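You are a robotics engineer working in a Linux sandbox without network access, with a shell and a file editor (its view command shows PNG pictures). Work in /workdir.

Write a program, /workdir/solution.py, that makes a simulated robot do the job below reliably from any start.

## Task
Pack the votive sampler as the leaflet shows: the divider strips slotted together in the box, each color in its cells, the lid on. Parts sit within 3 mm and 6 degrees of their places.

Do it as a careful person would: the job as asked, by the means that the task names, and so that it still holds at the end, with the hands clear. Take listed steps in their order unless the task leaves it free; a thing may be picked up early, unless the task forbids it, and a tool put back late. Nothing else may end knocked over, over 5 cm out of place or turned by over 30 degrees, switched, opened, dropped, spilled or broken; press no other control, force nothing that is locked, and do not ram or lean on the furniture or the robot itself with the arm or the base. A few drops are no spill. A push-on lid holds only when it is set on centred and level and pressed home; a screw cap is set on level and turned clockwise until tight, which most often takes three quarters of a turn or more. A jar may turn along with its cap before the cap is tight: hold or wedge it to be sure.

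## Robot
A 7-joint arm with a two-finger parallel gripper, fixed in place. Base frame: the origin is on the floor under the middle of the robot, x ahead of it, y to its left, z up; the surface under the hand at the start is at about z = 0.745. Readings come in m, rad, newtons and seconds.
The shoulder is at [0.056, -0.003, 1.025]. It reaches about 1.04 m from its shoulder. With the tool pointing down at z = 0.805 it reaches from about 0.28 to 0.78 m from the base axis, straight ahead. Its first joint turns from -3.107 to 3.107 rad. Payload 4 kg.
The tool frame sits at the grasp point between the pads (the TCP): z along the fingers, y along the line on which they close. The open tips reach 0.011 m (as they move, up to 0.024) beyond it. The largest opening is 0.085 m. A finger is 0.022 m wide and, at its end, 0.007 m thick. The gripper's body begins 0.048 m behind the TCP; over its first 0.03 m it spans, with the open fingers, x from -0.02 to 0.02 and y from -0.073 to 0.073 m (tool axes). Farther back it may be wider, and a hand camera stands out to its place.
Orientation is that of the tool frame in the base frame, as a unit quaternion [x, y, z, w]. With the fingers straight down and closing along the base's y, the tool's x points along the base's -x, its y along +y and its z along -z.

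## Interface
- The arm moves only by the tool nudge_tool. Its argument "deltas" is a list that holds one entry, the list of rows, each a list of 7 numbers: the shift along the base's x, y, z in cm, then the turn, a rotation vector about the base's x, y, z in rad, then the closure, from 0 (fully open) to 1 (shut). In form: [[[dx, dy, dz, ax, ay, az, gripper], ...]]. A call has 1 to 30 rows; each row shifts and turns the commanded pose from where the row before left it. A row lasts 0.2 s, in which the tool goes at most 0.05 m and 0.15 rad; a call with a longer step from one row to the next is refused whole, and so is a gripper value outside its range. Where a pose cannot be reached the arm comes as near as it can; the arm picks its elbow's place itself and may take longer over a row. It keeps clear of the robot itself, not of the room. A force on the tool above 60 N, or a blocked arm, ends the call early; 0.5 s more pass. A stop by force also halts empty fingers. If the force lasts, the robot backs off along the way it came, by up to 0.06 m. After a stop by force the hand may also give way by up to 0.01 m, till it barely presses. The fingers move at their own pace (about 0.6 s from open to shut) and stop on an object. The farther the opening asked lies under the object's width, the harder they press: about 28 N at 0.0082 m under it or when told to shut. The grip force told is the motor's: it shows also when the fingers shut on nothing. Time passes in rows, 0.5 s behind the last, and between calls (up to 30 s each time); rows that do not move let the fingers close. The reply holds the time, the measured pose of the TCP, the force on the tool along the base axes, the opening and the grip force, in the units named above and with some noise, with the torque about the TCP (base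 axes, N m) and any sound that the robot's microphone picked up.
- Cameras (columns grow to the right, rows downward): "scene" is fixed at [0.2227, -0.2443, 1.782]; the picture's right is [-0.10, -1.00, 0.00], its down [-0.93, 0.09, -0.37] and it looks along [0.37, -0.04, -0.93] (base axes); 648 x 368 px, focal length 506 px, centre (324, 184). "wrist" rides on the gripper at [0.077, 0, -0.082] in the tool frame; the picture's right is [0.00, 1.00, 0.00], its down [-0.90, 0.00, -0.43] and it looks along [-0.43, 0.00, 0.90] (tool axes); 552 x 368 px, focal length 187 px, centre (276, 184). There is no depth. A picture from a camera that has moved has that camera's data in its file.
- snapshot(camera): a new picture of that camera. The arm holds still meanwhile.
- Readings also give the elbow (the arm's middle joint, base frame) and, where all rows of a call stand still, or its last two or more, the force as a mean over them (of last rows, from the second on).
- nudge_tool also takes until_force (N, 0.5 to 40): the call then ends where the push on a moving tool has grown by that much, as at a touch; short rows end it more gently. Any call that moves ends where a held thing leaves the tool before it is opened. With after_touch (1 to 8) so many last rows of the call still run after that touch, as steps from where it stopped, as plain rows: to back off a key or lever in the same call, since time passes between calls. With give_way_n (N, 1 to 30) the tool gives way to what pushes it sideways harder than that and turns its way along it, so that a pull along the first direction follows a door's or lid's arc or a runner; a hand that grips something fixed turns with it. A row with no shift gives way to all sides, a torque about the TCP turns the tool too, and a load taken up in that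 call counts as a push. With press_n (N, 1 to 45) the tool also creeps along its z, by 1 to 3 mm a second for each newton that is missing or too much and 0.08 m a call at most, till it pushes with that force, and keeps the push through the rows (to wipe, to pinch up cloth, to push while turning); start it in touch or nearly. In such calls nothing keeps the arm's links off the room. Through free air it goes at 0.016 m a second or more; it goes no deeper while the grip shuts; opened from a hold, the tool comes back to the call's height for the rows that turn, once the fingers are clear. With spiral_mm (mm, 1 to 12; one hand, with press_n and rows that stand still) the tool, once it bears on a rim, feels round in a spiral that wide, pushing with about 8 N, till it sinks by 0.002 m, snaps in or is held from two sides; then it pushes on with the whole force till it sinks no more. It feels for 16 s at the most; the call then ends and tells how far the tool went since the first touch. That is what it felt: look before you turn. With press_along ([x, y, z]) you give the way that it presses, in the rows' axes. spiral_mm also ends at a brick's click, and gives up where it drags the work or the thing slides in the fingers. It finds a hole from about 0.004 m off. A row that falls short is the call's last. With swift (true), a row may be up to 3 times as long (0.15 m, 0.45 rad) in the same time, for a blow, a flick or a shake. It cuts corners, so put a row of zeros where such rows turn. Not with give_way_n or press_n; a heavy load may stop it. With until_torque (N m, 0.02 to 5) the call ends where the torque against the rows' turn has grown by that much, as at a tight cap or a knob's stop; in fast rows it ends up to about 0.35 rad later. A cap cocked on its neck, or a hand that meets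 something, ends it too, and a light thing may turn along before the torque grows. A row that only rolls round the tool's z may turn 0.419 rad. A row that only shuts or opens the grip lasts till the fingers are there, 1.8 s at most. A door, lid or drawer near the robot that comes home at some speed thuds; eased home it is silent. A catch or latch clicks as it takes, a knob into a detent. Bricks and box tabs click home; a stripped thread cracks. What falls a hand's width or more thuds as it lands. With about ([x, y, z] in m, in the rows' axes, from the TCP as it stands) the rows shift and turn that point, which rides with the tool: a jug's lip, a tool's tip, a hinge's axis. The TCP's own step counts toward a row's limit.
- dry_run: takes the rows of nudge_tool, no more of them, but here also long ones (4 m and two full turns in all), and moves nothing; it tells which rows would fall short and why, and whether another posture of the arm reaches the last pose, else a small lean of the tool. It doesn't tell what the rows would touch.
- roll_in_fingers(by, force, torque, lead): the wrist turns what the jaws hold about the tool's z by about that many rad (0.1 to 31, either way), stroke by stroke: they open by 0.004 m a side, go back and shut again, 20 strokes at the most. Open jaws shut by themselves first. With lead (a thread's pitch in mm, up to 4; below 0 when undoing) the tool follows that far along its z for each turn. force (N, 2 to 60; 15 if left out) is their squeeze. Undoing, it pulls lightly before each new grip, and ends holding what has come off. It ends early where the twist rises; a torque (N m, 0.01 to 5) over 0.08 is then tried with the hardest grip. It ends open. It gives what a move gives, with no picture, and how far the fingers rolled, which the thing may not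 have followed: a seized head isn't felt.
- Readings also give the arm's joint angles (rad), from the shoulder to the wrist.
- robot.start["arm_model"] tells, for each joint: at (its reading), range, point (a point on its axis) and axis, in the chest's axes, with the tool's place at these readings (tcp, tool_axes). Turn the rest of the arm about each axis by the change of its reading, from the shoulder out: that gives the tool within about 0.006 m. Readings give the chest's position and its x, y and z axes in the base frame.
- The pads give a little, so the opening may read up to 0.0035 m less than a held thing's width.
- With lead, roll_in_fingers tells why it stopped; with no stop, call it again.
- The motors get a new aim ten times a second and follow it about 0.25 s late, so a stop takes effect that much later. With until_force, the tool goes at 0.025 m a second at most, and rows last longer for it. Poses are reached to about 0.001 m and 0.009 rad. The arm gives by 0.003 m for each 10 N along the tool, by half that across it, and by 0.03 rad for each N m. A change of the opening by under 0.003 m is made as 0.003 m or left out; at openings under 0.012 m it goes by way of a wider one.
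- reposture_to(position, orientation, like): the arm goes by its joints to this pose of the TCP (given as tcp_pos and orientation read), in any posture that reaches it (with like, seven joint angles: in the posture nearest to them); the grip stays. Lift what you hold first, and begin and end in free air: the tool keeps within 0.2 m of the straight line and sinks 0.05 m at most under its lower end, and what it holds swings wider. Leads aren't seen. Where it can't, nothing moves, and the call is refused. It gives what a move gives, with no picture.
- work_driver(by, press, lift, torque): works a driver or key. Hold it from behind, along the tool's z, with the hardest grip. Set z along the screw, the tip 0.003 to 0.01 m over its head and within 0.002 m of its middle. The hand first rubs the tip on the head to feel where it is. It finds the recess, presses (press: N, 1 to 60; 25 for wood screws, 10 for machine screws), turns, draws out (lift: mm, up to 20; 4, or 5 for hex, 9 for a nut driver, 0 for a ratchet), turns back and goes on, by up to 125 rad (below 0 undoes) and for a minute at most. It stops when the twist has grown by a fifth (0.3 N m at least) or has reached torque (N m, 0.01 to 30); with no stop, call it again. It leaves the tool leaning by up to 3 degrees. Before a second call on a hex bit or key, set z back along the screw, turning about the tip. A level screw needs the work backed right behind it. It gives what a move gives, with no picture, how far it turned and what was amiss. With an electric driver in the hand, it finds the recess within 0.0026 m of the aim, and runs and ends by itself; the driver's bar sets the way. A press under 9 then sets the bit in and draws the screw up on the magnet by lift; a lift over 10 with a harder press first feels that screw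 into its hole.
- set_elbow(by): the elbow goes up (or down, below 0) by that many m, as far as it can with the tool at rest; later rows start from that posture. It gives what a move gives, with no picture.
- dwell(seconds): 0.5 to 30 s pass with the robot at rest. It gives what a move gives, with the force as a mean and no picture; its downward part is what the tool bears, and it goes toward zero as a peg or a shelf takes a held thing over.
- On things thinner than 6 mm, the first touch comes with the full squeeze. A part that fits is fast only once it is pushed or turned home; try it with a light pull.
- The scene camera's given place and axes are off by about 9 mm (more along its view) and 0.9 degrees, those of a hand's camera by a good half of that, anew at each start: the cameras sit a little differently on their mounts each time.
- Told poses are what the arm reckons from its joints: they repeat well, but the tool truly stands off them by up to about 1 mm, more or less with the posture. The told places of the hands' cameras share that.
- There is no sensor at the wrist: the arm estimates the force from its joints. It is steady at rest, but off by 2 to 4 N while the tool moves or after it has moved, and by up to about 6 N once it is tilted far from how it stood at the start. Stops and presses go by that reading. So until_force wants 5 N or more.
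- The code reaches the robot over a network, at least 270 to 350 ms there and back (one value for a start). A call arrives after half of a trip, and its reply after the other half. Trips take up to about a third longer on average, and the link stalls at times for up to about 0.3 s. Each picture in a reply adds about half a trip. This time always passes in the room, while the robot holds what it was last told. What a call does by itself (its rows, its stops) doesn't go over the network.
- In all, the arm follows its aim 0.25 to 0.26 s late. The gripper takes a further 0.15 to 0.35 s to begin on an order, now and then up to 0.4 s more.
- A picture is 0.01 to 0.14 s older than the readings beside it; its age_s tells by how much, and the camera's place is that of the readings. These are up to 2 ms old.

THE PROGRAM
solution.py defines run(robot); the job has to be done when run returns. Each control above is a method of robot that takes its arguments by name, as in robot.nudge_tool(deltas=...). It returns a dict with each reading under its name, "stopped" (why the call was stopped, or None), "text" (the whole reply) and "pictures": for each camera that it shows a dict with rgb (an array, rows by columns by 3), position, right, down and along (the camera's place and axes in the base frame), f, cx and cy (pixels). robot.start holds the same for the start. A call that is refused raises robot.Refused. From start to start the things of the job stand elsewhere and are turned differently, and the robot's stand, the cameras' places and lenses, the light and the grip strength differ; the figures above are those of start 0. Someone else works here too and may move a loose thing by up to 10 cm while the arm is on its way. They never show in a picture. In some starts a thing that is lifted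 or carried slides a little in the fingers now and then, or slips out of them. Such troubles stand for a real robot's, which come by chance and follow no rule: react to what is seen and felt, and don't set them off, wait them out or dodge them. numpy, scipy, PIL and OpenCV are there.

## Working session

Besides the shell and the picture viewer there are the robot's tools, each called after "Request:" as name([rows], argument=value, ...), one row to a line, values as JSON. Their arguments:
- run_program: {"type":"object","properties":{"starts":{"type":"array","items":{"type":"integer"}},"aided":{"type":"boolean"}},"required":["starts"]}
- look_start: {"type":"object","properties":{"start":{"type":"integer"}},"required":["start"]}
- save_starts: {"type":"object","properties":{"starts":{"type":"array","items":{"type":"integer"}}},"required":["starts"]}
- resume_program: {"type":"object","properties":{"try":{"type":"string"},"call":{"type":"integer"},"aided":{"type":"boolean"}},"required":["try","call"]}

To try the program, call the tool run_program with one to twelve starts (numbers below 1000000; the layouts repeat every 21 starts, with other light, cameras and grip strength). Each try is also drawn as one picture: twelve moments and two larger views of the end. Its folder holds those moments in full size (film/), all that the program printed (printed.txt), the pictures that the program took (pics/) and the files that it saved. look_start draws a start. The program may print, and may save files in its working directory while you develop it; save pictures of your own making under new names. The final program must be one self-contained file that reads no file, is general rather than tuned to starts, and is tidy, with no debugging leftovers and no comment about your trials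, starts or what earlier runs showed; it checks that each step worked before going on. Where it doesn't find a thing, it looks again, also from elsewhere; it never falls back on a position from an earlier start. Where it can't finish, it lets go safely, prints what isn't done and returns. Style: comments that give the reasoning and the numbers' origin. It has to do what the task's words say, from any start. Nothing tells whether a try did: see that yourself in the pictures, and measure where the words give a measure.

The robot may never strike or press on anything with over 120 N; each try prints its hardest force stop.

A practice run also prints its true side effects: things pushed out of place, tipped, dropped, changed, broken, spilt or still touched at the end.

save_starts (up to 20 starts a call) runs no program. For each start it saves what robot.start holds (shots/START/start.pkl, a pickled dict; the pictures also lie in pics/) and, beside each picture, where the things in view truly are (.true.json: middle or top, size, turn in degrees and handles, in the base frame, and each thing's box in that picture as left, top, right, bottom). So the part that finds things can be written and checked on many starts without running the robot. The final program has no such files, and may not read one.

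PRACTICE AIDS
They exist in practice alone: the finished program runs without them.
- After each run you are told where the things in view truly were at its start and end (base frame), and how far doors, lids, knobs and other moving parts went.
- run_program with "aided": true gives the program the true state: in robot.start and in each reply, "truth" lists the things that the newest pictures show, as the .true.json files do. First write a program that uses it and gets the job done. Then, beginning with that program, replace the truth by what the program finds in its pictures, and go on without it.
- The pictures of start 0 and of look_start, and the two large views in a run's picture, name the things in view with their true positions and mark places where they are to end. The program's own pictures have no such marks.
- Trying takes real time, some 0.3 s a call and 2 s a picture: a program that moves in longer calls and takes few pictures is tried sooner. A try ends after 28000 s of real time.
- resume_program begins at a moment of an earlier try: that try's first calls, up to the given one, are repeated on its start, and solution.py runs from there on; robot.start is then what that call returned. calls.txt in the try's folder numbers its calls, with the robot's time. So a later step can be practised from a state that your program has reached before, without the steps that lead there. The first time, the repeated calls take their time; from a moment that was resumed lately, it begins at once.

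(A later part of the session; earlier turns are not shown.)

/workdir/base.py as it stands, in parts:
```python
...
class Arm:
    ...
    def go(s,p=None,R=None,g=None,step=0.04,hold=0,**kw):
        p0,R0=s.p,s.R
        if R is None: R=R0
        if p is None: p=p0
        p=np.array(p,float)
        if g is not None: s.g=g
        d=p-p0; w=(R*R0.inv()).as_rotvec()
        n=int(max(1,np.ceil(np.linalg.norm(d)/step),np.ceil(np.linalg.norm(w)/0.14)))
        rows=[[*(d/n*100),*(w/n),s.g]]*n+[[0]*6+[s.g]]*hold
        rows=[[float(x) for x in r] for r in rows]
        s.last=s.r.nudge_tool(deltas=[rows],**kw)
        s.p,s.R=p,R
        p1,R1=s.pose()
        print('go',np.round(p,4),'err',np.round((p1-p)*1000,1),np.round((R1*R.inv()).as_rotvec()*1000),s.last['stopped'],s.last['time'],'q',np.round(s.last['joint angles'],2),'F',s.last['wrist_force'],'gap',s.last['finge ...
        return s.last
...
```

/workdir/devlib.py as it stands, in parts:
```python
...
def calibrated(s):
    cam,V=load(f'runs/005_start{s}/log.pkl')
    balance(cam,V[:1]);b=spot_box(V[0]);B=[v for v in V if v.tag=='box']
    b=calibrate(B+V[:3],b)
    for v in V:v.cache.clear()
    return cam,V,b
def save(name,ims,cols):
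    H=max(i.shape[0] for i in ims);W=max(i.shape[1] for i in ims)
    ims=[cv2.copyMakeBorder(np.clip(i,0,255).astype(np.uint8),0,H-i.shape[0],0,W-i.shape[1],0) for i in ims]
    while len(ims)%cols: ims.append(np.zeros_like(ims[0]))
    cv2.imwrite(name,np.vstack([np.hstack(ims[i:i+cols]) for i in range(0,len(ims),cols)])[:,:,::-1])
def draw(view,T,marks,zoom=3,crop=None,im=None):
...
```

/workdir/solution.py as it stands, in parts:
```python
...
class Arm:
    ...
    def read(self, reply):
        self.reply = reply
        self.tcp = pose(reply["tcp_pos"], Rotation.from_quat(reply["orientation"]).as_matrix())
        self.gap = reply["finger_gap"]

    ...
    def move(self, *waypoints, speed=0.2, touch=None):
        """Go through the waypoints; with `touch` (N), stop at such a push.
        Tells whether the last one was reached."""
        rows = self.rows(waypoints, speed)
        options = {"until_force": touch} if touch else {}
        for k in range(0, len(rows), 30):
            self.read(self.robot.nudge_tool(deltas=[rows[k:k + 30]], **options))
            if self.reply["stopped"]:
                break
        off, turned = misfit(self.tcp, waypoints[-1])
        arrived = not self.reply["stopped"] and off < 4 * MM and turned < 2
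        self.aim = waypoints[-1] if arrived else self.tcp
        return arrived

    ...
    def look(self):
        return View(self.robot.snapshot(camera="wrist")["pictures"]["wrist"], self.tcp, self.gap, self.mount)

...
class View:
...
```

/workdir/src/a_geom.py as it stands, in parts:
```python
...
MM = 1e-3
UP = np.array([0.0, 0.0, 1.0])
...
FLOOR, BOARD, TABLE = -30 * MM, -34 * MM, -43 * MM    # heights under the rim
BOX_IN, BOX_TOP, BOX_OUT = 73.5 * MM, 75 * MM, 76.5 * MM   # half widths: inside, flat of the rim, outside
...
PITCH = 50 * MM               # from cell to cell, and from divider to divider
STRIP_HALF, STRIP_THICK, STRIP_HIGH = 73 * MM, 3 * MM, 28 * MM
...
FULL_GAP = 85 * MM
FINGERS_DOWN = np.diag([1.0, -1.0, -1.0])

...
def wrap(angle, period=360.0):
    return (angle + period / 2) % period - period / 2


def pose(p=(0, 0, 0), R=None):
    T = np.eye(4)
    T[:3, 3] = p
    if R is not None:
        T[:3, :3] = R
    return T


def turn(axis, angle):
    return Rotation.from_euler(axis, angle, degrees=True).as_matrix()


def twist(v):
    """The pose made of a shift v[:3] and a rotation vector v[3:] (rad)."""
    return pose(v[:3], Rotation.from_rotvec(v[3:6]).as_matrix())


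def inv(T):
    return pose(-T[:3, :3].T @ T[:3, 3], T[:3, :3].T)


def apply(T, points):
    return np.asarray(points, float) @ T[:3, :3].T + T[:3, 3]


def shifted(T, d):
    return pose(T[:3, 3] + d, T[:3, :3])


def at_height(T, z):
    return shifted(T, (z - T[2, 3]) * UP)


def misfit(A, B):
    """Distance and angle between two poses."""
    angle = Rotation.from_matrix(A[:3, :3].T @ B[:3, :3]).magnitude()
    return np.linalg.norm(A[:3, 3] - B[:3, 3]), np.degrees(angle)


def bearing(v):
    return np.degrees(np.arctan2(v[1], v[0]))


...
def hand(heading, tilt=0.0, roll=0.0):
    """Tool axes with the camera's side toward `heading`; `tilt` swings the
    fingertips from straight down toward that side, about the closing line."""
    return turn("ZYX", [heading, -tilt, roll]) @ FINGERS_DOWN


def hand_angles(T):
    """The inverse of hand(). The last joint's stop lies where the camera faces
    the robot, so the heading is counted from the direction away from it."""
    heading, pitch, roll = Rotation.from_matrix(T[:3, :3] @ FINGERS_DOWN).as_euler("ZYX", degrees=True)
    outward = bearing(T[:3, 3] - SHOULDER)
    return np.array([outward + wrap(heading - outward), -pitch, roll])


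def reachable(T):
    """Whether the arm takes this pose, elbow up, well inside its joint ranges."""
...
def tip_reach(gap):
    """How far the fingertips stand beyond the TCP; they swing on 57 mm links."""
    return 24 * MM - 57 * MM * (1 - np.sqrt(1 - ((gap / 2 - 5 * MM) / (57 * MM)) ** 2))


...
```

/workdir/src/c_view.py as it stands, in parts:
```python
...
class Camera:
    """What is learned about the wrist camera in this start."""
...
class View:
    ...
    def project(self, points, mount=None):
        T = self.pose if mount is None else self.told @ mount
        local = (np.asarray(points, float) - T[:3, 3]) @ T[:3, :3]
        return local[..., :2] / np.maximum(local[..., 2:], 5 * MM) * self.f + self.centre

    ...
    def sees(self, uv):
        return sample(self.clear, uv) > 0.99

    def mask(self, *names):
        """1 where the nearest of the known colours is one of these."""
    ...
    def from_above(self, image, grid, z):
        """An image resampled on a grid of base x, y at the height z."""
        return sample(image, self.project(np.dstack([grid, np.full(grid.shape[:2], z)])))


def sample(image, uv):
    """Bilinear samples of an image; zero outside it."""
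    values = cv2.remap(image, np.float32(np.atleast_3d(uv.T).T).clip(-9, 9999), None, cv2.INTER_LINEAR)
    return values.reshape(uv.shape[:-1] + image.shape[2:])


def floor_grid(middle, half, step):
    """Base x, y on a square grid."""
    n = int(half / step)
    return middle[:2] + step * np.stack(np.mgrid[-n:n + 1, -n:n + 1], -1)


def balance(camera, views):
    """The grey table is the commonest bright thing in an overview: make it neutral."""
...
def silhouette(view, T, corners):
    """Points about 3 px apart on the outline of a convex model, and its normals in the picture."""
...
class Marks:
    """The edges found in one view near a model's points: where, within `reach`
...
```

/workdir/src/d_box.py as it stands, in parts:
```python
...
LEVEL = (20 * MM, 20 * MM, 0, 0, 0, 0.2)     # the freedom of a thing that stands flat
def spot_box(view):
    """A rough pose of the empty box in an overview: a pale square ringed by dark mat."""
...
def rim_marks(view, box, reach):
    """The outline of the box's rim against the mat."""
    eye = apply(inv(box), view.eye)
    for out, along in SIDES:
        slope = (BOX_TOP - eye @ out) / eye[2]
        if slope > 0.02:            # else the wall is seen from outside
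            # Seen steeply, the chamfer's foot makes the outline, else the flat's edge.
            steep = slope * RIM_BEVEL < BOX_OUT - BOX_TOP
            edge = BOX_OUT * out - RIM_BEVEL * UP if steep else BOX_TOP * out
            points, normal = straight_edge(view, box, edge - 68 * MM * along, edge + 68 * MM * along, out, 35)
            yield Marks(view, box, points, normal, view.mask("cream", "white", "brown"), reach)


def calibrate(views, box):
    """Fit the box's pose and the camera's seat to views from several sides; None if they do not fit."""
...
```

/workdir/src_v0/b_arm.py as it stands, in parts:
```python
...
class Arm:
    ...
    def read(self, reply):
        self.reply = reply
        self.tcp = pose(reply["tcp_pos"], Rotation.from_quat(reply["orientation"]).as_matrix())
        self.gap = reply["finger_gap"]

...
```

View /workdir/pics/a.png

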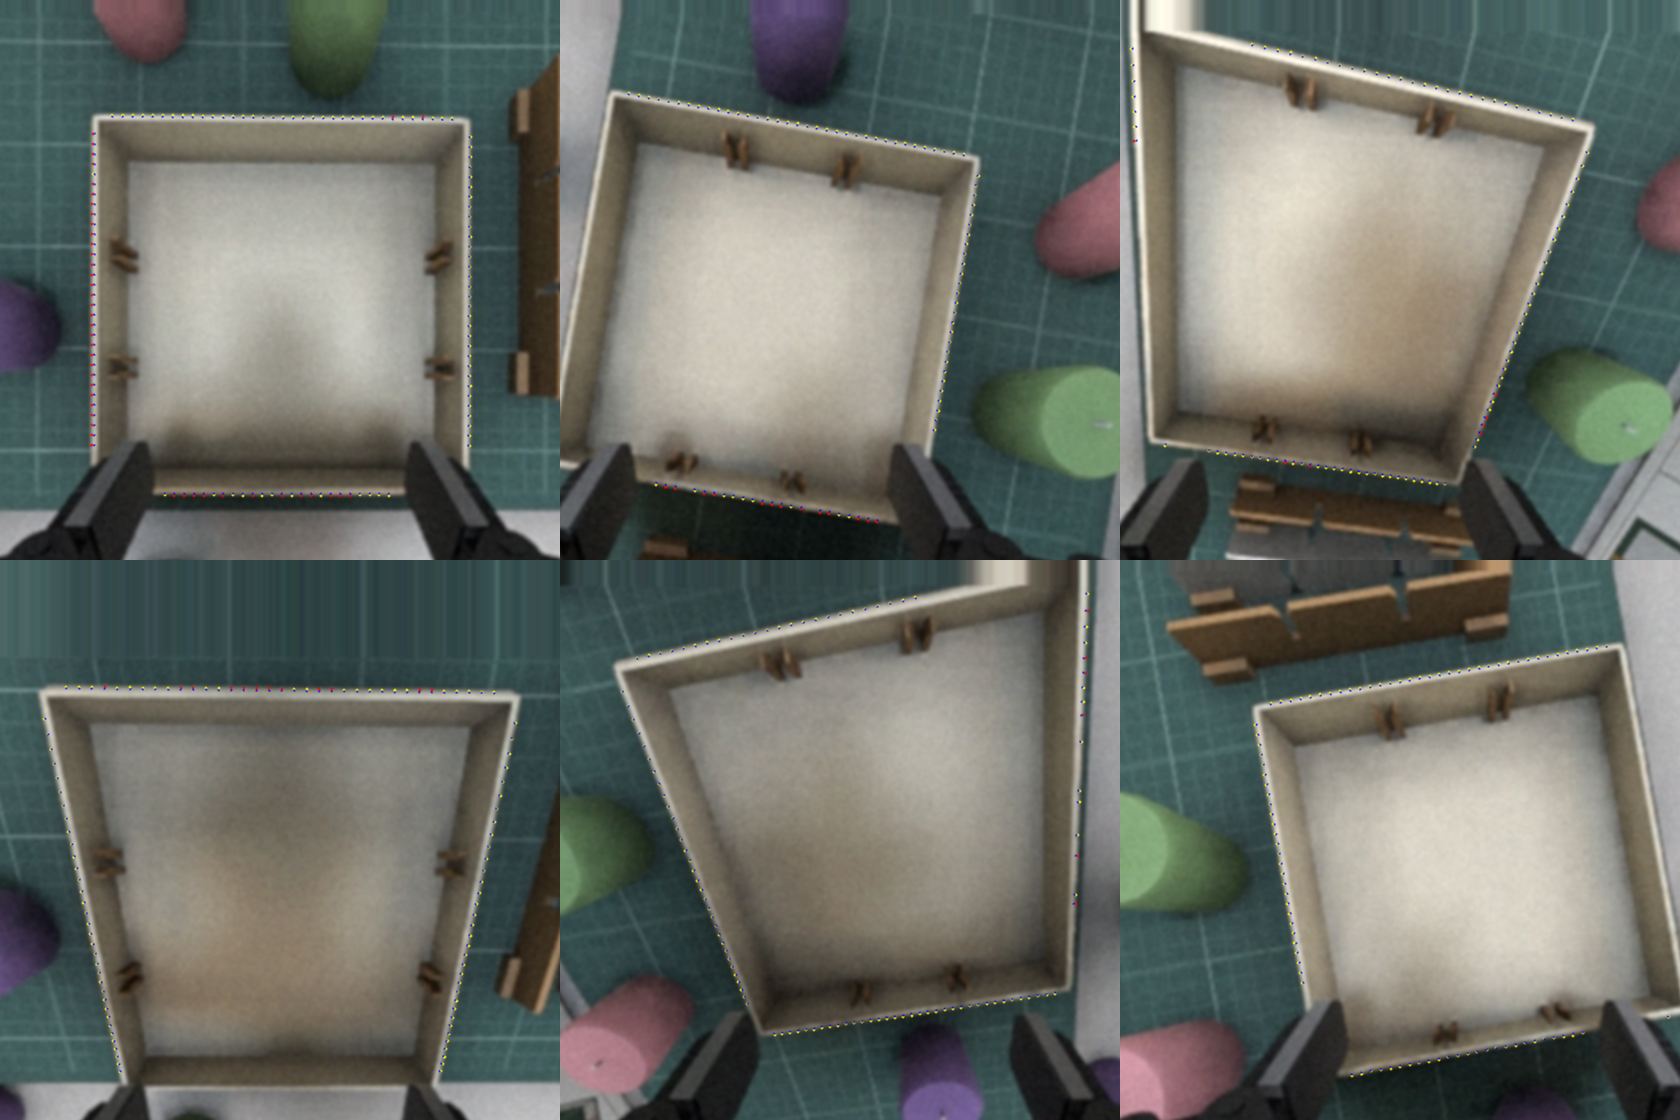

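```bash
cd /workdir && python - <<'E'
s=open('src/d_box.py').read()
s=s.replace('''view.mask("cream", "white", "brown"), reach)''','''view.rgb[..., 0] / 80, reach)''').replace('''"""The outline of the box's rim against the mat."""''','''"""The outline of the box's rim against the mat, which has far less red."""''')
open('src/d_box.py','w').write(s)
open('src/e_strip.py','w').write('''
# ------------------------------------------------------------------ strips

# A strip's frame lies in the middle of its upper edge, with x along it.
STRIP = np.array([(x, y, z) for x in (-STRIP_HALF, STRIP_HALF)
                  for y in (-STRIP_THICK / 2, STRIP_THICK / 2) for z in (0, -STRIP_HIGH)])


def strip_marks(colour):
    def find(view, strip, reach):
        points, normal = silhouette(view, strip, STRIP)
        names = ("brown", "cream") if colour == "brown" else ("white",)
        yield Marks(view, strip, points, normal, view.mask(*names), reach)
    return find


def spot_strips(view, colour, box):
    """Rough poses of the strips of a colour that stand on the mat, the clearest first.

    A strip's upper edge is a line of its length with no such colour beyond its
    ends, nor on the side away from the camera."""
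    step, z = 1.5 * MM, box[2, 3] + BOARD + STRIP_HIGH
    grid = floor_grid(box[:2, 3], 0.33, step)
    image = view.from_above(view.mask(colour), grid, z)
    mat = view.from_above(view.mask("mat"), grid, z)
    offsets = floor_grid(np.zeros(2), STRIP_HALF + 15 * MM, step)
    best, yaws = np.zeros_like(image), np.zeros_like(image)

    def mean(picture, region):
        return cv2.filter2D(picture, -1, np.float32(region / region.sum()), borderType=cv2.BORDER_CONSTANT)

    for yaw in bearing(box[:3, 0]) + np.arange(-90, 90, 3):
        axes = turn("z", yaw)[:2, :2]
        along, across = np.abs(offsets @ axes[:, 0]), offsets @ axes[:, 1]
        line = np.abs(across) < 1.6 * MM
        left, right = (mean(mat, (along < STRIP_HALF) & (np.abs(across - d) < 1.6 * MM)) for d in (7 * MM, -7 * MM))
        score = (mean(image, line & (along < STRIP_HALF)) - mean(image, line & (along > STRIP_HALF + 3 * MM))
                 ) * np.where((grid - view.eye[:2]) @ axes[:, 1] > 0, left, right)
        yaws[score > best] = yaw
        best = np.maximum(best, score)
    best[np.abs((grid - box[:2, 3]) @ box[:2, :2]).max(-1) < BOX_OUT + 15 * MM] = 0
    found = []
    while best.max() > 0.3:
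        at = np.unravel_index(best.argmax(), best.shape)
        found.append((pose([*grid[at], z], turn("z", yaws[at])), best.max()))
        local = np.abs((grid - grid[at]) @ found[-1][0][:2, :2])
        best[(local[..., 0] < 2 * STRIP_HALF) & (local[..., 1] < 25 * MM)] = 0
    return found

''')
E
cat > t6.py <<'E'
from devlib import *
ims=[]
for s in (1,5,9,13,16,7):
    cam,V,b=calibrated(s)
    tr=[t for t in V[0].truth if t['name']=='sampler box'][0]['centre']
    print(s,(b[:2,3]-tr[:2])*1e3,b[2,3].round(4),round(bearing(b[:3,0]),2),[round(fit([v],b,rim_marks,LEVEL,(3,2))[1],2) for v in V if v.tag=='box'])
    for v in V[:2]+[v for v in V if v.tag=='strips']:
      t0=time.time()
      for c in('brown','white'):
        print('  ',v.tag,c,end=' ')
        for T,sc in spot_strips(v,c,b):
            T2,sh,n=fit([v],T,strip_marks(c),LEVEL,(4,2,2))
            print(((T-b)[:2,3]*1e3).round(0),round(bearing(T[:3,0])),round(float(sc),2),'->',((T2-b)[:2,3]*1e3).round(1),round(bearing(T2[:3,0]),1),round(sh,2),end=' | ')
            if v is V[10] and abs((T-b)[1,3])<.16 and s in(1,13,7): ims.append(draw(v,T2,list(strip_marks(c)(v,T2,2)),2,500))
        print()
    print(time.time()-t0)
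save('pics/a.png',ims,3)
E
python t6.py
```

```text
1 [-0.0682 -0.0948] 0.7874 0.05 [np.float64(1.0), np.float64(0.97), np.float64(0.98), np.float64(0.82), np.float64(0.98), np.float64(1.0)]
   survey brown [  37. -183.] 0 0.32 -> [  34.9 -184.3] -0.0 0.88 | 
   survey white [  34. -151.] 0 1.0 -> [  34.3 -152.1] 0.1 0.74 | [  34. -216.] 0 1.0 -> [  34.7 -218. ] 0.1 0.88 | [ -89. -258.] 81 0.4 -> [ -95.6 -278.2] 90.3 0.48 | [-93. 260.] -78 0.37 -> [-96.2 263.2] -90.3 0.49 | [  34. -123.] 0 0.37 -> [  36.6 -131.6] -0.1 0.37 | [ -37. -178.] -87 0.34 -> [ -37.2 -178.5] -89.1 0.3 | [ 75. -94.] 84 0.32 -> [ 78.2 -97.1] 89.8 0.19 | [-92. -86.] 9 0.32 -> [-94.6 -81.6] 3.0 0.27 | [70. 93.] -81 0.31 -> [77.  88.3] -89.2 0.21 | 
   survey brown [  30. -120.] 0 0.46 -> [  34.9 -117.7] -0.0 0.88 | [  37. -186.] 0 0.45 -> [  34.9 -184.1] 0.0 0.82 | 
   survey white [  34. -150.] 0 1.0 -> [  34.7 -150.1] -0.1 0.78 | [  34. -216.] 0 0.99 -> [  35.  -216.4] -0.2 0.86 | [  34. -116.] 0 0.34 -> [  32.9 -118.2] -4.2 0.19 | [  34. -182.] 0 0.34 -> [  33.5 -179.8] 0.2 0.0 | [-93. -62.] -72 0.33 -> [-93.9 -61.3] -71.5 0.0 | [177. -53.] 63 0.33 -> [184.1 -61.3] 74.0 0.15 | [183. 112.] -3 0.31 -> [183.  113.1] -2.1 0.08 | 
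   strips brown [  95. -120.] 0 0.53 -> [  94.8 -118.2] -0.1 0.39 | [ 111. -186.] -3 0.32 -> [ 110.9 -186. ] -1.5 0.29 | 
   strips white [  83. -216.] 3 0.58 -> [  82.2 -217.4] 0.1 0.56 | [ 120. -147.] 6 0.45 -> [ 121.2 -149.2] 1.4 0.35 | [195. -16.] 69 0.38 -> [197.6 -17. ] 75.0 0.21 | [ 153. -171.] -21 0.31 -> [ 155.8 -170.5] -19.3 0.07 | 
   strips brown [  80. -182.] 0 0.61 -> [  82.5 -184. ] 0.1 0.42 | [  52. -117.] 3 0.45 -> [  51.9 -118.2] 0.1 0.57 | 
   strips white [  52. -216.] 0 0.86 -> [  52.5 -217.2] 0.2 0.58 | [  83. -151.] 0 0.54 -> [  82.5 -151.3] 0.1 0.49 | 
3.471637487411499
5 [0.7891 0.436 ] 0.7873 0.11 [np.float64(1.0), np.float64(0.98), np.float64(0.98), np.float64(0.84), np.float64(1.0), np.float64(1.0)]
   survey brown [  30. -183.] 0 0.31 -> [  34.7 -184.3] 0.1 0.97 | 
   survey white [  34. -216.] 0 1.0 -> [  34.4 -217.4] 0.2 0.85 | [  34. -152.] 0 1.0 -> [  34.5 -151.7] 0.1 0.88 | [ -95. -256.] 78 0.38 -> [ -96.5 -238.8] 90.0 0.32 | [-92. 260.] -78 0.38 -> [-96.4 278.9] -89.8 0.44 | [  36. -122.] 0 0.36 -> [  35.8 -131.3] 0.1 0.37 | [-95. -82.] 6 0.33 -> [-97.1 -81.9] 1.4 0.24 | [219. -33.] -30 0.32 -> [220.  -31.3] -28.0 0.2 | [160. 274.] 48 0.32 -> [170.2 282.1] 46.2 0.18 | [ -36. -177.] -87 0.32 -> [ -37.1 -177.1] -89.3 0.34 | [172. -51.] 63 0.3 -> [179.7 -53.2] 72.0 0.14 | [  37. -188.] 0 0.3 -> [  35.7 -189.7] 1.6 0.0 | 
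   survey brown [  39. -186.] 0 0.43 -> [  35.3 -184.1] 0.3 0.92 | [  39. -120.] 0 0.35 -> [  35.4 -117.6] -0.1 0.99 | 
   survey white [  34. -152.] 0 1.0 -> [  34.5 -150.4] -0.0 0.75 | [  34. -218.] 0 1.0 -> [  34.8 -216.4] 0.4 0.88 | [188. -42.] 15 0.35 -> [186.9 -39.9] 12.9 0.15 | [  33. -114.] 0 0.32 -> [  37.  -118.9] 6.1 0.21 | [  33. -182.] 0 0.32 -> [  34.5 -185.3] 4.6 0.26 | [186.  63.] 60 0.32 -> [187.5  62.4] 62.6 0.0 | [145.  62.] 66 0.31 -> [147.4  63.2] 67.2 0.22 | [92. 60.] 75 0.31 -> [93.6 69.8] 73.0 0.38 | 
   strips brown [  90. -120.] 0 0.58 -> [  90.1 -118.1] 0.0 0.45 | [  98. -185.] 0 0.36 -> [  97.5 -184.6] -0.2 0.36 | 
   strips white [  81. -216.] 0 0.65 -> [  80.9 -217.2] 0.1 0.56 | [ 119. -146.] 6 0.41 -> [ 120.9 -147.6] 3.3 0.32 | [194. -22.] 72 0.36 -> [195.8 -23. ] 75.1 0.21 | [ 147. -170.] -21 0.31 -> [ 147.  -169.4] -21.9 0.07 | 
   strips brown [  72. -182.] 0 0.68 -> [  71.3 -183.9] -0.0 0.56 | [  36. -119.] 0 0.58 -> [  35.1 -118.3] 0.1 0.75 | 
   strips white [  46. -216.] 0 0.93 -> [  45.6 -217.3] 0.2 0.7 | [  81. -152.] 0 0.61 -> [  80.8 -151.3] 0.0 0.53 | 
3.345358371734619
9 [ 0.1996 -1.0521] 0.7874 -0.09 [np.float64(1.0), np.float64(1.0), np.float64(0.99), np.float64(0.77), np.float64(1.0), np.float64(0.98)]
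   survey brown [  37. -117.] 0 0.36 -> [  34.5 -118.8] -0.1 0.88 | 
   survey white [  34. -152.] 0 1.0 -> [  34.1 -151.9] -0.0 0.84 | [  34. -218.] 0 1.0 -> [  34.3 -218.1] -0.1 0.83 | [ -90. -259.] 81 0.4 -> [ -96.4 -284.3] 89.9 0.48 | [-86. 261.] -66 0.37 -> [-84.7 266.1] -67.3 0.19 | [  33. -123.] 0 0.36 -> [  33. -123.] -0.1 0.0 | [ -37. -177.] -87 0.33 -> [ -37.5 -177. ] -89.7 0.35 | [150. 273.] 51 0.33 -> [149.4 271.6] 51.9 0.2 | [-90. -93.] 15 0.32 -> [-91.8 -83.4] 4.7 0.24 | [ 70. -94.] 81 0.32 -> [ 72.5 -98.5] 82.8 0.19 | [-87.  93.] -15 0.31 -> [-93.6  79.1] -1.0 0.46 | [144. 200.] 45 0.31 -> [140.1 199.9] 37.7 0.24 | [  30. -188.] 0 0.3 -> [  30.8 -188.9] -2.2 0.0 | 
   survey brown [  30. -186.] 0 0.37 -> [  34.5 -183.7] 0.1 0.6 | [  30. -120.] 0 0.33 -> [  35.5 -118.1] -0.2 0.96 | 
   survey white [  34. -152.] 0 1.0 -> [  34.1 -150.7] -0.1 0.64 | [  34. -218.] 0 1.0 -> [  34.5 -215.7] -0.2 0.78 | [124.  62.] 66 0.38 -> [123.5  55.1] 68.5 0.45 | [  34. -180.] 0 0.34 -> [  31.6 -179.5] 0.9 0.15 | [  34. -116.] 0 0.31 -> [  30.8 -121.2] -0.7 0.37 | [176. -39.] 60 0.31 -> [183.8 -48.8] 72.5 0.14 | 
   strips brown [  90. -120.] 0 0.55 -> [  87.4 -117.9] -0.0 0.43 | [ 114. -186.] -3 0.34 -> [ 114.  -185.6] -1.5 0.3 | 
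   strips white [  81. -218.] 0 0.59 -> [  81.  -217.2] -0.1 0.54 | [ 122. -150.] 0 0.4 -> [ 122.9 -150.7] -0.1 0.34 | [196.  -3.] 69 0.4 -> [199.4  -3.6] 74.8 0.22 | 
   strips brown [  78. -183.] 0 0.61 -> [  79.6 -184.1] -0.2 0.48 | [  40. -119.] 0 0.61 -> [  36.2 -118.5] -0.2 0.74 | 
   strips white [  54. -216.] 0 0.86 -> [  53.5 -217.3] -0.0 0.63 | [  81. -152.] 0 0.55 -> [  80.9 -151.4] 0.1 0.51 | 
3.2912888526916504
13 [-0.5653 -0.5226] 0.7873 -0.04 [np.float64(1.0), np.float64(1.0), np.float64(0.99), np.float64(0.75), np.float64(1.0), np.float64(1.0)]
   survey brown [  31. -115.] 0 0.57 -> [  34.  -117.7] -0.0 0.93 | [  37. -182.] 0 0.47 -> [  34.5 -183.8] -0.0 0.98 | 
   survey white [  33. -216.] 0 1.0 -> [  33.9 -216.9] -0.1 0.81 | [  33. -150.] 0 0.97 -> [  33.7 -151.4] -0.0 0.77 | [-98. 258.] -87 0.72 -> [-96.5 260. ] -90.0 0.48 | [ -98. -255.] 87 0.71 -> [ -96.8 -255.6] 90.1 0.48 | [-98.  -2.] 87 0.35 -> [-96.4  -1.6] 90.2 0.48 | [210.  55.] 75 0.32 -> [214.8  64.6] 71.6 0.37 | [-57. -92.] -72 0.32 -> [-55.9 -93.6] -71.8 0.16 | [163. 138.] -30 0.31 -> [160.2 132.3] -20.1 0.0 | [ 168. -124.] -33 0.31 -> [ 165.4 -126.7] -33.7 0.11 | 
   survey brown [  33. -120.] 0 0.7 -> [  35.1 -118.1] -0.1 0.99 | [  31. -186.] 0 0.57 -> [  34.8 -184.5] -0.3 0.94 | 
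   survey white [  34. -151.] 0 0.99 -> [  34.7 -150.5] -0.0 0.83 | [  34. -218.] 0 0.99 -> [  34.6 -216.9] 0.0 0.9 | [ 182. -184.] 15 0.38 -> [ 181.3 -183.7] 17.8 0.2 | [ 186. -129.] 27 0.36 -> [ 171.8 -132.3] 26.9 0.12 | [169. -60.] 27 0.34 -> [163.4 -59.9] 24.6 0.0 | [207.  15.] 57 0.33 -> [232.8  58.5] 60.9 0.18 | [176.  48.] 57 0.31 -> [169.5  42.9] 59.7 0.27 | 
   strips brown [  92. -120.] 0 0.55 -> [  91.5 -118.5] -0.3 0.49 | [ 105. -186.] -3 0.31 -> [ 105.  -184.9] -0.3 0.31 | 
   strips white [  81. -216.] 0 0.57 -> [  80.8 -217.7] -0.2 0.61 | [ 119. -145.] 6 0.39 -> [ 120.7 -148.7] 2.0 0.26 | [172. -63.] 63 0.3 -> [183.7 -62. ] 73.6 0.19 | [ 145. -243.] -27 0.3 -> [ 145.8 -242.3] -26.1 0.07 | 
   strips brown [  77. -182.] 0 0.64 -> [  79.7 -183.8] -0.2 0.52 | [  39. -117.] 0 0.54 -> [  37.1 -118.1] -0.1 0.72 | 
   strips white [  52. -216.] 0 0.85 -> [  51.2 -217.2] 0.1 0.65 | [  96. -150.] 0 0.57 -> [  94.6 -151.3] -0.1 0.47 | 
3.147113561630249
16 [-0.7072  0.6253] 0.7873 0.07 [np.float64(1.0), np.float64(0.98), np.float64(1.0), np.float64(0.77), np.float64(0.99), np.float64(0.99)]
   survey brown [  30. -116.] 0 0.41 -> [  35.1 -118. ] -0.1 0.95 | [  37. -182.] 0 0.32 -> [  34.7 -184. ] 0.1 0.97 | 
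   survey white [  34. -216.] 0 1.0 -> [  34.4 -217.1] 0.0 0.81 | [  34. -150.] 0 0.97 -> [  34.9 -151.6] 0.0 0.64 | [ -96. -258.] 87 0.76 -> [ -96.2 -253.8] 90.2 0.48 | [-96. 258.] -87 0.64 -> [-97.  275.3] -89.9 0.48 | [-95. -62.] 87 0.42 -> [-96.3 -65.9] 89.7 0.45 | [162. 138.] 24 0.37 -> [162.8 136. ] 19.2 0.32 | [159. 184.] 24 0.36 -> [180.2 194.5] 24.3 0.32 | [196.   8.] 63 0.34 -> [198.1  12.5] 69.3 0.19 | [168.  15.] 27 0.3 -> [168.  15.] 27.1 0.0 | 
   survey brown [  31. -186.] 0 0.52 -> [  35.2 -184.2] -0.0 0.86 | [  31. -120.] 0 0.5 -> [  35.2 -117.8] 0.0 0.99 | 
   survey white [  34. -218.] 0 1.0 -> [  35.3 -216.4] 0.1 0.97 | [  34. -152.] 0 0.99 -> [  34.6 -150.3] 0.0 0.76 | [180. -44.] 12 0.38 -> [179.5 -41.2] 12.3 0.15 | [ 180. -185.] 15 0.33 -> [ 189.4 -180.2] 17.9 0.19 | [172.  55.] 51 0.33 -> [170.7  54.3] 51.0 0.0 | 
   strips brown [  86. -120.] 0 0.59 -> [  85.5 -118. ] 0.1 0.54 | [  98. -185.] -3 0.34 -> [  96.3 -185.6] -1.5 0.28 | 
   strips white [  83. -216.] 0 0.63 -> [  82.3 -216.9] 0.1 0.55 | [ 119. -147.] 6 0.42 -> [ 121.  -149.3] 0.8 0.37 | [194. -21.] 72 0.41 -> [195.9 -21.4] 75.1 0.22 | 
   strips brown [  77. -182.] 0 0.65 -> [  80.2 -183.5] -0.1 0.52 | [  39. -119.] 0 0.61 -> [  36.9 -118.1] 0.1 0.72 | 
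   strips white [  52. -216.] 0 0.85 -> [  54.6 -216.8] 0.2 0.64 | [ 102. -148.] 0 0.55 -> [ 101.7 -151. ] -0.0 0.42 | 
3.0899863243103027
7 [ 0.1971 -0.3447] 0.7871 0.0 [np.float64(1.0), np.float64(0.97), np.float64(0.98), np.float64(0.85), np.float64(0.99), np.float64(0.99)]
   survey brown 
   survey white [  34. -216.] 0 0.99 -> [  34.4 -217.9] 0.2 0.57 | [  34. -152.] 0 0.56 -> [  34.2 -151.9] 0.1 0.57 | [ -92. -258.] 81 0.43 -> [ -95.8 -282.1] 90.1 0.48 | [ -36. -177.] -87 0.34 -> [ -37.5 -171. ] -89.9 0.43 | [-92. 260.] -72 0.34 -> [-95.9 266.5] -90.0 0.48 | [-92. 178.] -18 0.3 -> [-93.4 163.6] -1.7 0.24 | 
   survey brown [  39. -120.] 0 0.33 -> [  34.8 -117.5] -0.1 0.99 | 
   survey white [  34. -216.] 0 1.0 -> [  34.1 -216.2] -0.1 0.91 | [  34. -150.] 0 0.99 -> [  34.  -150.3] -0.1 0.75 | [  33. -180.] 0 0.35 -> [  30.3 -180.6] 0.8 0.0 | [  34. -115.] 0 0.33 -> [  32.4 -118.6] 5.6 0.22 | [  66. -268.] -78 0.32 -> [  71.6 -271.4] -76.0 0.25 | 
   strips brown [  84. -120.] 0 0.55 -> [  84.1 -118.1] 0.0 0.49 | [ 102. -186.] -3 0.36 -> [ 102.  -184.6] 0.2 0.35 | 
   strips white [  81. -216.] 0 0.66 -> [  81.2 -217.2] 0.1 0.55 | [ 119. -146.] 6 0.41 -> [ 121.1 -149.6] 0.9 0.35 | [195. -17.] 69 0.34 -> [197.8 -17.1] 74.9 0.21 | [ 148. -168.] -18 0.31 -> [ 148.5 -167.8] -18.7 0.07 | 
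   strips brown [  68. -183.] 0 0.68 -> [  69.1 -184. ] -0.0 0.6 | [  36. -117.] 0 0.55 -> [  35.  -118.3] -0.0 0.74 | 
   strips white [  42. -217.] 0 0.92 -> [  42.1 -217.4] 0.1 0.68 | [  81. -152.] 0 0.6 -> [  81.  -151.4] 0.1 0.51 | 
3.1600430011749268
```

```bash
cd /workdir && cat > src/e_strip.py <<'E'

# ------------------------------------------------------------------ strips

# A strip's frame lies in the middle of its upper edge, with x along it.
STRIP = np.array([(x, y, z) for x in (-STRIP_HALF, STRIP_HALF)
                  for y in (-STRIP_THICK / 2, STRIP_THICK / 2) for z in (0, -STRIP_HIGH)])


def strip_marks(view, strip, reach):
    """A strip's outline against the mat."""
    yield Marks(view, strip, *silhouette(view, strip, STRIP), 1 - view.mask("mat"), reach)


def strip_colour(view, strip):
    line = view.project(apply(strip, np.linspace([-60 * MM, 0, 0], [60 * MM, 0, 0], 40)))
    red, _, blue = np.median(sample(view.rgb, line[view.sees(line)]), axis=0)
    return "brown" if red > 1.2 * blue else "white"


def find_strips(view, box):
    """The strips that stand on the mat, as (colour, pose).

    A strip's upper edge is a line of its length with mat beyond both of its
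    ends and along the side that faces away from the camera."""
    step, z = 2 * MM, box[2, 3] + BOARD + STRIP_HIGH
    grid = floor_grid(box[:2, 3], 0.36, step)
    mat, other = (view.from_above(image, grid, z) for image in (view.mask("mat"), view.clear - view.mask("mat")))
    offsets = floor_grid(np.zeros(2), STRIP_HALF + 12 * MM, step)
    best, yaws = np.zeros_like(mat), np.zeros_like(mat)

    def mean(image, along, across):
        local = offsets @ axes
        region = (local[..., 0] > along[0]) & (local[..., 0] < along[1]) & (np.abs(local[..., 1] - across) < 1.6 * MM)
        return cv2.filter2D(image, -1, np.float32(region / region.sum()), borderType=cv2.BORDER_CONSTANT)

    length, beyond = np.array([-1, 1]) * STRIP_HALF, STRIP_HALF + np.array([4, 11]) * MM
    for yaw in bearing(box[:3, 0]) + np.arange(-90, 90, 3):
        axes = turn("z", yaw)[:2, :2]
        far_side = np.where((grid - view.eye[:2]) @ axes[:, 1] > 0, mean(mat, length, 6 * MM), mean(mat, length, -6 * MM))
        score = mean(other, length, 0) * far_side * mean(mat, beyond, 0) * mean(mat, -beyond[::-1], 0)
        yaws[score > best] = yaw
        best = np.maximum(best, score)
    best[np.abs((grid - box[:2, 3]) @ box[:2, :2]).max(-1) < BOX_OUT + 15 * MM] = 0
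    found = []
    while best.max() > 0.45:
        at = np.unravel_index(best.argmax(), best.shape)
        rough = pose([*grid[at], z], turn("z", yaws[at]))
        strip, share, _ = fit([view], rough, strip_marks, LEVEL, (4, 2, 2))
        if share > 0.55:
            found.append((strip_colour(view, strip), strip))
        local = np.abs((grid - grid[at]) @ rough[:2, :2])
        best[(local[..., 0] < STRIP_HALF) & (local[..., 1] < 20 * MM)] = 0
    return found

E
cat > t6.py <<'E'
from devlib import *
ims=[]
for s in (1,5,9,13,16,7):
    cam,V,b=calibrated(s)
    for v in V[:2]:
        t0=time.time();print(s,end=' ')
        for c,T in sorted(find_strips(v,b),key=lambda x:-x[1][1,3]):
            T2,sh,n=fit([v],T,strip_marks,LEVEL,(2,))
            print(c[0],((T-b)[:2,3]*1e3).round(1),round(bearing(T[:3,0]),1),round(sh,2),end='|')
        print(round(time.time()-t0,1))
E
python t6.py
```

```text
1 b [  35.4 -118.6] -0.2 0.88|w [  34.7 -152. ] 0.2 0.72|b [  35.1 -184.3] -0.0 0.9|w [  34.8 -217.8] 0.1 0.86|1.5
1 b [  34.9 -117.7] -0.0 0.84|w [  35.2 -150.1] -0.1 0.82|b [  33.2 -184.3] 0.2 0.88|w [  35.1 -216.5] -0.1 0.84|1.5
5 b [  35.2 -118.4] 0.0 0.88|w [  35.  -151.5] 0.1 0.84|b [  35.3 -184.2] 0.1 0.93|w [  34.9 -217.3] 0.2 0.89|1.5
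5 b [  35.4 -117.5] -0.1 0.88|w [  35.1 -150.4] 0.0 0.88|b [  35.2 -184.1] 0.3 0.89|w [  34.8 -216.5] 0.4 0.82|1.5
9 b [  35.  -118.8] -0.0 0.88|w [  34.7 -151.8] -0.0 0.84|b [  34.7 -184.6] 0.0 0.88|w [  34.6 -217.9] -0.1 0.88|1.5
9 b [  35.3 -118. ] -0.3 0.94|w [  34.7 -150.3] -0.1 0.83|b [  34.7 -183.5] -0.0 0.74|w [  34.6 -215.7] -0.1 0.8|1.5
13 b [  34.1 -117.7] -0.0 0.93|w [  34.2 -151.2] -0.0 0.87|b [  34.4 -183.8] 0.1 0.85|w [  34.6 -216.9] -0.1 0.83|1.5
13 b [  35.3 -118.1] -0.0 0.97|w [  35.  -150.6] -0.0 0.83|b [  34.6 -184.5] -0.2 0.96|w [  34.6 -217. ] -0.0 0.84|1.5
16 b [  35.4 -118. ] -0.1 0.89|w [  35.9 -151.1] 0.0 0.67|b [  34.6 -184. ] 0.1 0.82|w [  35.2 -217.1] 0.0 0.87|1.5
16 b [  35.2 -117.8] 0.1 0.97|w [  34.8 -150.4] 0.0 0.78|b [  35.9 -184.2] 0.0 0.64|w [  35.5 -216.5] 0.1 0.86|1.6
7 b [  35.1 -118.7] -0.0 0.83|w [  34.7 -217.9] 0.2 0.62|1.6
7 b [  34.9 -117.5] -0.1 0.9|w [  34.5 -150.2] -0.1 0.84|b [  35.  -183.8] -0.1 0.85|w [  35.2 -216.3] -0.1 0.85|1.4
```

```bash
cd /workdir && cat > src/b_arm.py <<'E'

# --------------------------------------------------------------------- arm

class Arm:
    """Absolute moves on top of the robot's relative rows."""

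    def __init__(self, robot):
        self.robot = robot
        self.camera = Camera()
        self.closure = 0.0
        self.read(robot.start)
        self.aim = self.tcp         # where the robot is believed to be commanded

    def read(self, reply):
        self.reply = reply
        self.tcp = pose(reply["tcp_pos"], Rotation.from_quat(reply["orientation"]).as_matrix())
        self.gap = reply["finger_gap"]

    def rows(self, waypoints, speed):
        """Rows through the waypoints, turning the way that the last joint allows."""
        rows, last = [], self.aim
        for goal in waypoints:
            p0, a0 = last[:3, 3], hand_angles(last)
            dp, da = goal[:3, 3] - p0, hand_angles(goal) - a0
            # A row lasts 0.2 s and may turn by 8.6 degrees; slow moves turn slowly too.
            n = int(np.ceil(max(np.linalg.norm(dp) / (0.2 * speed), np.abs(da).sum() / min(8, 60 * speed), 1e-3)))
            for k in range(1, n + 1):
                step = pose(p0 + dp * k / n, hand(*(a0 + da * k / n)))
                spin = Rotation.from_matrix(step[:3, :3] @ last[:3, :3].T).as_rotvec()
                rows.append([*map(float, dp * 100 / n), *map(float, spin), self.closure])
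                last = step
        return rows

    def move(self, *waypoints, speed=0.2, touch=None):
        """Go through the waypoints; with `touch` (N), stop at such a push.
        Tells whether the last one was reached."""
        rows = self.rows(waypoints, speed)
        options = {"until_force": touch} if touch else {}
        for k in range(0, len(rows), 30):
            self.read(self.robot.nudge_tool(deltas=[rows[k:k + 30]], **options))
            if self.reply["stopped"]:
                break
        off, turned = misfit(self.tcp, waypoints[-1])
        stopped = bool(self.reply["stopped"])
        # Friction leaves about a millimetre; more means that the command has ended elsewhere.
        self.aim = self.tcp if stopped or off > 1.5 * MM or turned > 1 else waypoints[-1]
        return not stopped and off < 4 * MM and turned < 2

    def settle(self, goal):
        """Go to a pose in free air and trim away what the joints' friction leaves."""
        for _ in range(5):
            if not self.move(goal, speed=0.1):
                return False
            off, turned = misfit(self.tcp, goal)
            if off < 0.4 * MM and turned < 0.25:
                break
            self.aim = blend(self.aim, self.tcp, 0.6)
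        return True

    def grip(self, gap):
        """Drive the fingers to an opening (0 shuts them hard); tells where they stopped."""
        self.closure = float(np.clip(1 - gap / FULL_GAP, 0, 1))
        self.read(self.robot.nudge_tool(deltas=[[[0, 0, 0, 0, 0, 0, self.closure]] * 2]))
        return self.gap

    def look(self):
        return View(self.robot.snapshot(camera="wrist")["pictures"]["wrist"], self.tcp, self.gap, self.camera)

E
python - <<'E'
s=open('/workdir/src/a_geom.py').read()
s=s.replace('''def bearing(v):''','''def blend(A, B, share):
    """The pose that lies `share` of the way from A to B."""
    step = inv(A) @ B
    return A @ twist(share * np.r_[step[:3, 3], Rotation.from_matrix(step[:3, :3]).as_rotvec()])


def bearing(v):''')
s+='''

def camera_at(eye, heading, tilt):
    """The tool pose that puts the wrist camera at `eye`."""
    R = hand(heading, tilt)
    return pose(eye - R @ CAMERA_SEAT, R)

'''
s=s.replace('''FINGERS_DOWN =''','''CAMERA_SEAT = np.array([0.077, 0.0, -0.082])
FINGERS_DOWN =''')
open('/workdir/src/a_geom.py','w').write(s)
E
cat > src/k_job.py <<'E'

# ----------------------------------------------------------------- the job

class Job:
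    def __init__(self, robot):
        self.arm = Arm(robot)

    def start(self):
        arm = self.arm
        arm.grip(0)
        arm.move(pose([0.5, -0.1, 1.02], hand(0, 25)))
        views = [arm.look()]
        balance(arm.camera, views)
        box = spot_box(views[0])
        for y in (-0.3, 0.25):
            arm.move(pose(apply(box, [-0.06, y, 0.18]), hand(0, 25)))
            views.append(arm.look())
        arm.grip(FULL_GAP)
        for heading, tilt in ((0, 25), (100, 25), (100, 0), (0, 0), (-100, 0), (-100, 25)):
            eye = box[:3, 3] + 0.142 * UP + turn("z", heading)[:, 0] * (-0.03 if tilt else 0.03)
            arm.move(camera_at(eye, heading, tilt))
            views.append(arm.look())
        self.box = calibrate(views, box)
        self.strips = sorted(find_strips(views[1], self.box), key=lambda s: (s[0], -s[1][1, 3]))

    def place_strip(self, colour, strip, seat):
        arm = self.arm
        yaw = wrap(bearing(strip[:3, 0]), 180)
        arm.grip(FULL_GAP)
        arm.move(camera_at(strip[:3, 3] + [-0.02, 0, 0.17], yaw, 25))
        strip, share, _ = fit([arm.look()], pose(strip[:3, 3], turn("z", yaw)), strip_marks, LEVEL, (4, 2, 2))
        arm.grip(20 * MM)
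        for tilt in (8, 12, 16, 20, 25):
            grasp = pose(strip[:3, 3], hand(bearing(strip[:3, 0]), tilt))
            grasp = shifted(grasp, -grasp[:3, 2] * (tip_reach(0) - 17 * MM))
            if reachable(grasp) and reachable(shifted(grasp, 0.06 * UP)):
                break
        arm.settle(shifted(grasp, 0.03 * UP))
        arm.move(grasp, speed=0.05, touch=10)
        arm.grip(0)
        held = inv(arm.tcp) @ strip
        held = pose(held[:3, 3] * [1, 0, 1], turn("y", np.degrees(np.arctan2(-held[2, 0], held[0, 0]))) @ FINGERS_DOWN)
        arm.look()
        arm.move(shifted(grasp, 0.02 * UP), speed=0.05)
        arm.move(shifted(grasp, 0.065 * UP), speed=0.1)
        arm.look()

        def tool(high, clear, pitch):
            corner = pose([STRIP_HALF, 0, -STRIP_HIGH])
            low = self.box @ seat @ pose([BOX_IN - clear, 0, high - seat[2, 3]], turn("y", pitch))
            return low @ inv(corner) @ inv(held)

        arm.move(at_height(tool(0.02, 0, 0), arm.tcp[2, 3]))
        arm.settle(tool(6 * MM, 3 * MM, 4))
        view = arm.look()
        self.box, share, _ = fit([view], self.box, rim_marks, LEVEL, (4, 2, 2))
        arm.move(tool(-4 * MM, 3 * MM, 4), speed=0.03, touch=8)
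        arm.move(tool(-4 * MM, 0.2 * MM, 4), speed=0.03, touch=8)
        arm.look()
        arm.move(tool(-4 * MM, 0.2 * MM, 0), tool(-7 * MM, 0.4 * MM, 0), speed=0.02, touch=8)
        arm.look()
        arm.move(tool(FLOOR - 5 * MM, 0.5 * MM, 0), speed=0.03, touch=8)
        arm.look()
        arm.grip(15 * MM)
        arm.move(shifted(arm.tcp, 0.06 * UP), speed=0.1)
        arm.grip(FULL_GAP)
        arm.move(camera_at(self.box[:3, 3] + [-0.02, 0, 0.15], 0, 25))
        arm.look()


def run(robot):
    job = Job(robot)
    job.start()
    top = FLOOR + STRIP_HIGH
    seats = [pose([x, 0, top], turn("z", 90)) for x in (PITCH / 2, -PITCH / 2)] + [pose([0, y, top]) for y in (PITCH / 2, -PITCH / 2)]
    for (colour, strip), seat in zip(job.strips, seats):
        job.place_strip(colour, strip, seat)
E
cat > dev_tail.py <<'E'

# ---- dev hooks
import pickle as _pk, sys as _sys, traceback as _tb, time as _tm
np.set_printoptions(precision=4, suppress=True, linewidth=250)
_L=[];_f=[None];_depth=[0]
def _w(*a):
    if _f[0] is None:_f[0]=open('dev.log','w')
    print('  '*_depth[0]+' '.join(map(str,a)),file=_f[0],flush=True)
def _s(x):
    if isinstance(x,np.ndarray) and x.shape==(4,4):
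        if x[2,2]<-0.3: return 'H[%.1f %.1f %.1f|%.1f %.1f %.1f]'%(*x[:3,3]*1e3,*hand_angles(x))
        return 'T[%.1f %.1f %.1f|%.1f %.1f %.1f]'%(*x[:3,3]*1e3,*Rotation.from_matrix(x[:3,:3]).as_euler('ZYX',degrees=True))
    if isinstance(x,(float,np.floating)):return '%.4g'%x
    if isinstance(x,(list,tuple)):return '('+','.join(_s(k) for k in x[:12])+')'
    if isinstance(x,View):return 'v%d'%getattr(x,'n',-1)
    if isinstance(x,(Arm,Job)):return ''
    if hasattr(x,'colour') and hasattr(x,'pose'):return x.colour+_s(x.pose)
    if callable(x):return getattr(x,'__name__','f')
    return ' '.join(str(x).split())[:90]
class _R:
    def __init__(s,r):s.r=r;s.start=r.start;s.Refused=r.Refused;s.n=0
    def __getattr__(s,k):
        def f(**a):
            s.n+=1;o=getattr(s.r,k)(**a);s.last=o
            if k!='snapshot':
                T=pose(o['tcp_pos'],Rotation.from_quat(o['orientation']).as_matrix())
                snd=[l for l in o['text'].splitlines() if 'sound' in l.lower() or 'heard' in l.lower()]
                _w('#%d'%s.n,k[:5],len(a['deltas'][0]) if 'deltas' in a else '',a.get('until_force',''),'t=%.1f'%o['time'],_s(T),'F',np.round(o['wrist_force'],1),'M',np.round(o['wrist_torque'],2),'gap %.1f'%(o['finger_gap']*1e3),o['gripper_force'],'STOP '+str(o['stopped']) if o['stopped'] else '',*snd)
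            return o
        return f
_look=Arm.look
def _lk(s):
    v=_look(s);o=s.robot.last;c=dict(o['pictures']['wrist']);v.n=len(_L)
    c['rgb']=cv2.imencode('.png',np.asarray(c['rgb'],np.uint8))[1].tobytes()
    c.update(tag=_sys._getframe(1).f_code.co_name,tcp=s.tcp,gap=s.gap,truth=o.get('truth'),call=s.robot.n,mount=s.camera.mount,gains=s.camera.gains);_L.append(c)
    _w('#%d'%s.robot.n,'look v%d'%v.n,c['tag']);return v
Arm.look=_lk
def _wrap(f,pre):
    def g(*a,**k):
        if pre:_w('>',f.__name__,*map(_s,a),*['%s=%s'%(n,_s(x)) for n,x in k.items()]);_depth[0]+=1
        try:o=f(*a,**k)
        except BaseException as e:
            _w('!',f.__name__,repr(e));raise
        finally:_depth[0]-=pre
        if o is not None or not pre:_w('<',f.__name__,*([] if pre else map(_s,a[:3])),'=',_s(o))
        return o
    g.__name__=f.__name__
    return g
for _n in 'fit calibrate spot_box find_strips find_votives find_lid fit_votive'.split():
    if _n in globals():globals()[_n]=_wrap(globals()[_n],0)
for _c in Job.__mro__[:-1]:
    for _n,_g in list(vars(_c).items()):
        if callable(_g) and _n[0]!='_' and _n not in globals().get('_QUIET',()):setattr(_c,_n,_wrap(_g,1))
_mv=Arm.move
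def _move(s,*w,**k):
    _w('move',_s(w[-1]));return _mv(s,*w,**k)
Arm.move=_move
_run=run
def run(robot):
    try:_run(_R(robot))
    except BaseException:
        _w(_tb.format_exc());print(_tb.format_exc()[-600:])
    finally:_pk.dump(_L,open('log.pkl','wb'))
E
cat > build.sh <<'E'
#!/bin/bash
cd /workdir
if [ "$1" = final ]; then cat src/*.py > solution.py; else cat src/*.py $2 dev_tail.py > solution.py; fi
python -m py_compile solution.py && wc -l solution.py
E
chmod +x build.sh && ./build.sh dev
```

```text
676 solution.py
```

Request:
run_program(starts=[0], aided=true)

```text
start 0: the program ran to its end; ended at 213 s after 156 calls; force stops 0; side effects: none; picture: runs/006_start0/film.png
truly, at the start (base frame, m): brown divider strip middle [0.615, -0.378, 0.768], turned 0.0 degrees; white divider strip middle [0.615, -0.411, 0.768], turned 0.0 degrees; brown divider strip middle [0.615, -0.444, 0.768], turned 0.0 degrees; white divider strip middle [0.615, -0.477, 0.768], turned 0.0 degrees; pink votive middle [0.51, -0.077, 0.779], turned -88.0 degrees; pink votive middle [0.682, -0.128, 0.779], turned -72.0 degrees; pink votive middle [0.614, 0.081, 0.779], turned 1.0 degrees; green votive middle [0.535, 0.073, 0.779], turned -88.0 degrees; green votive middle [0.735, -0.289, 0.779], turned 79.0 degrees; green votive middle [0.708, 0.069, 0.779], turned 71.0 degrees; purple votive middle [0.423, -0.211, 0.77], turned 29.0 degrees; purple votive middle [0.583, -0.096, 0.779], turned 1.0 degrees; purple votive middle [0.644, -0.043, 0.779], turned -166.0 degrees; window lid middle [0.555, -0.608, 0.794], turned 69.0 degrees; sampler box middle [0.58, -0.26, 0.771], turned -90.0 degrees; sampler packing board middle [0.625, -0.26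, 0.754], turned -90.0 degrees
truly, at the end (base frame, m): brown divider strip middle [0.606, -0.259, 0.772], turned 90.0 degrees; white divider strip middle [0.581, -0.234, 0.772], turned 0.0 degrees; brown divider strip middle [0.556, -0.259, 0.772], turned 90.0 degrees; white divider strip middle [0.581, -0.284, 0.79], turned -1.0 degrees; pink votive middle [0.51, -0.077, 0.779], turned -88.0 degrees; pink votive middle [0.682, -0.128, 0.779], turned -72.0 degrees; pink votive middle [0.614, 0.081, 0.779], turned 1.0 degrees; green votive middle [0.535, 0.073, 0.779], turned -88.0 degrees; green votive middle [0.735, -0.289, 0.779], turned 79.0 degrees; green votive middle [0.708, 0.069, 0.779], turned 71.0 degrees; purple votive middle [0.423, -0.211, 0.77], turned 29.0 degrees; purple votive middle [0.583, -0.096, 0.779], turned 1.0 degrees; purple votive middle [0.644, -0.043, 0.779], turned -166.0 degrees; window lid middle [0.555, -0.608, 0.794], turned 69.0 degrees; sampler box middle [0.581, -0.259, 0.771], turned -90.0 degrees; sampler packing board middle [0.625, -0.26, 0.754], turned -90.0 degrees
```

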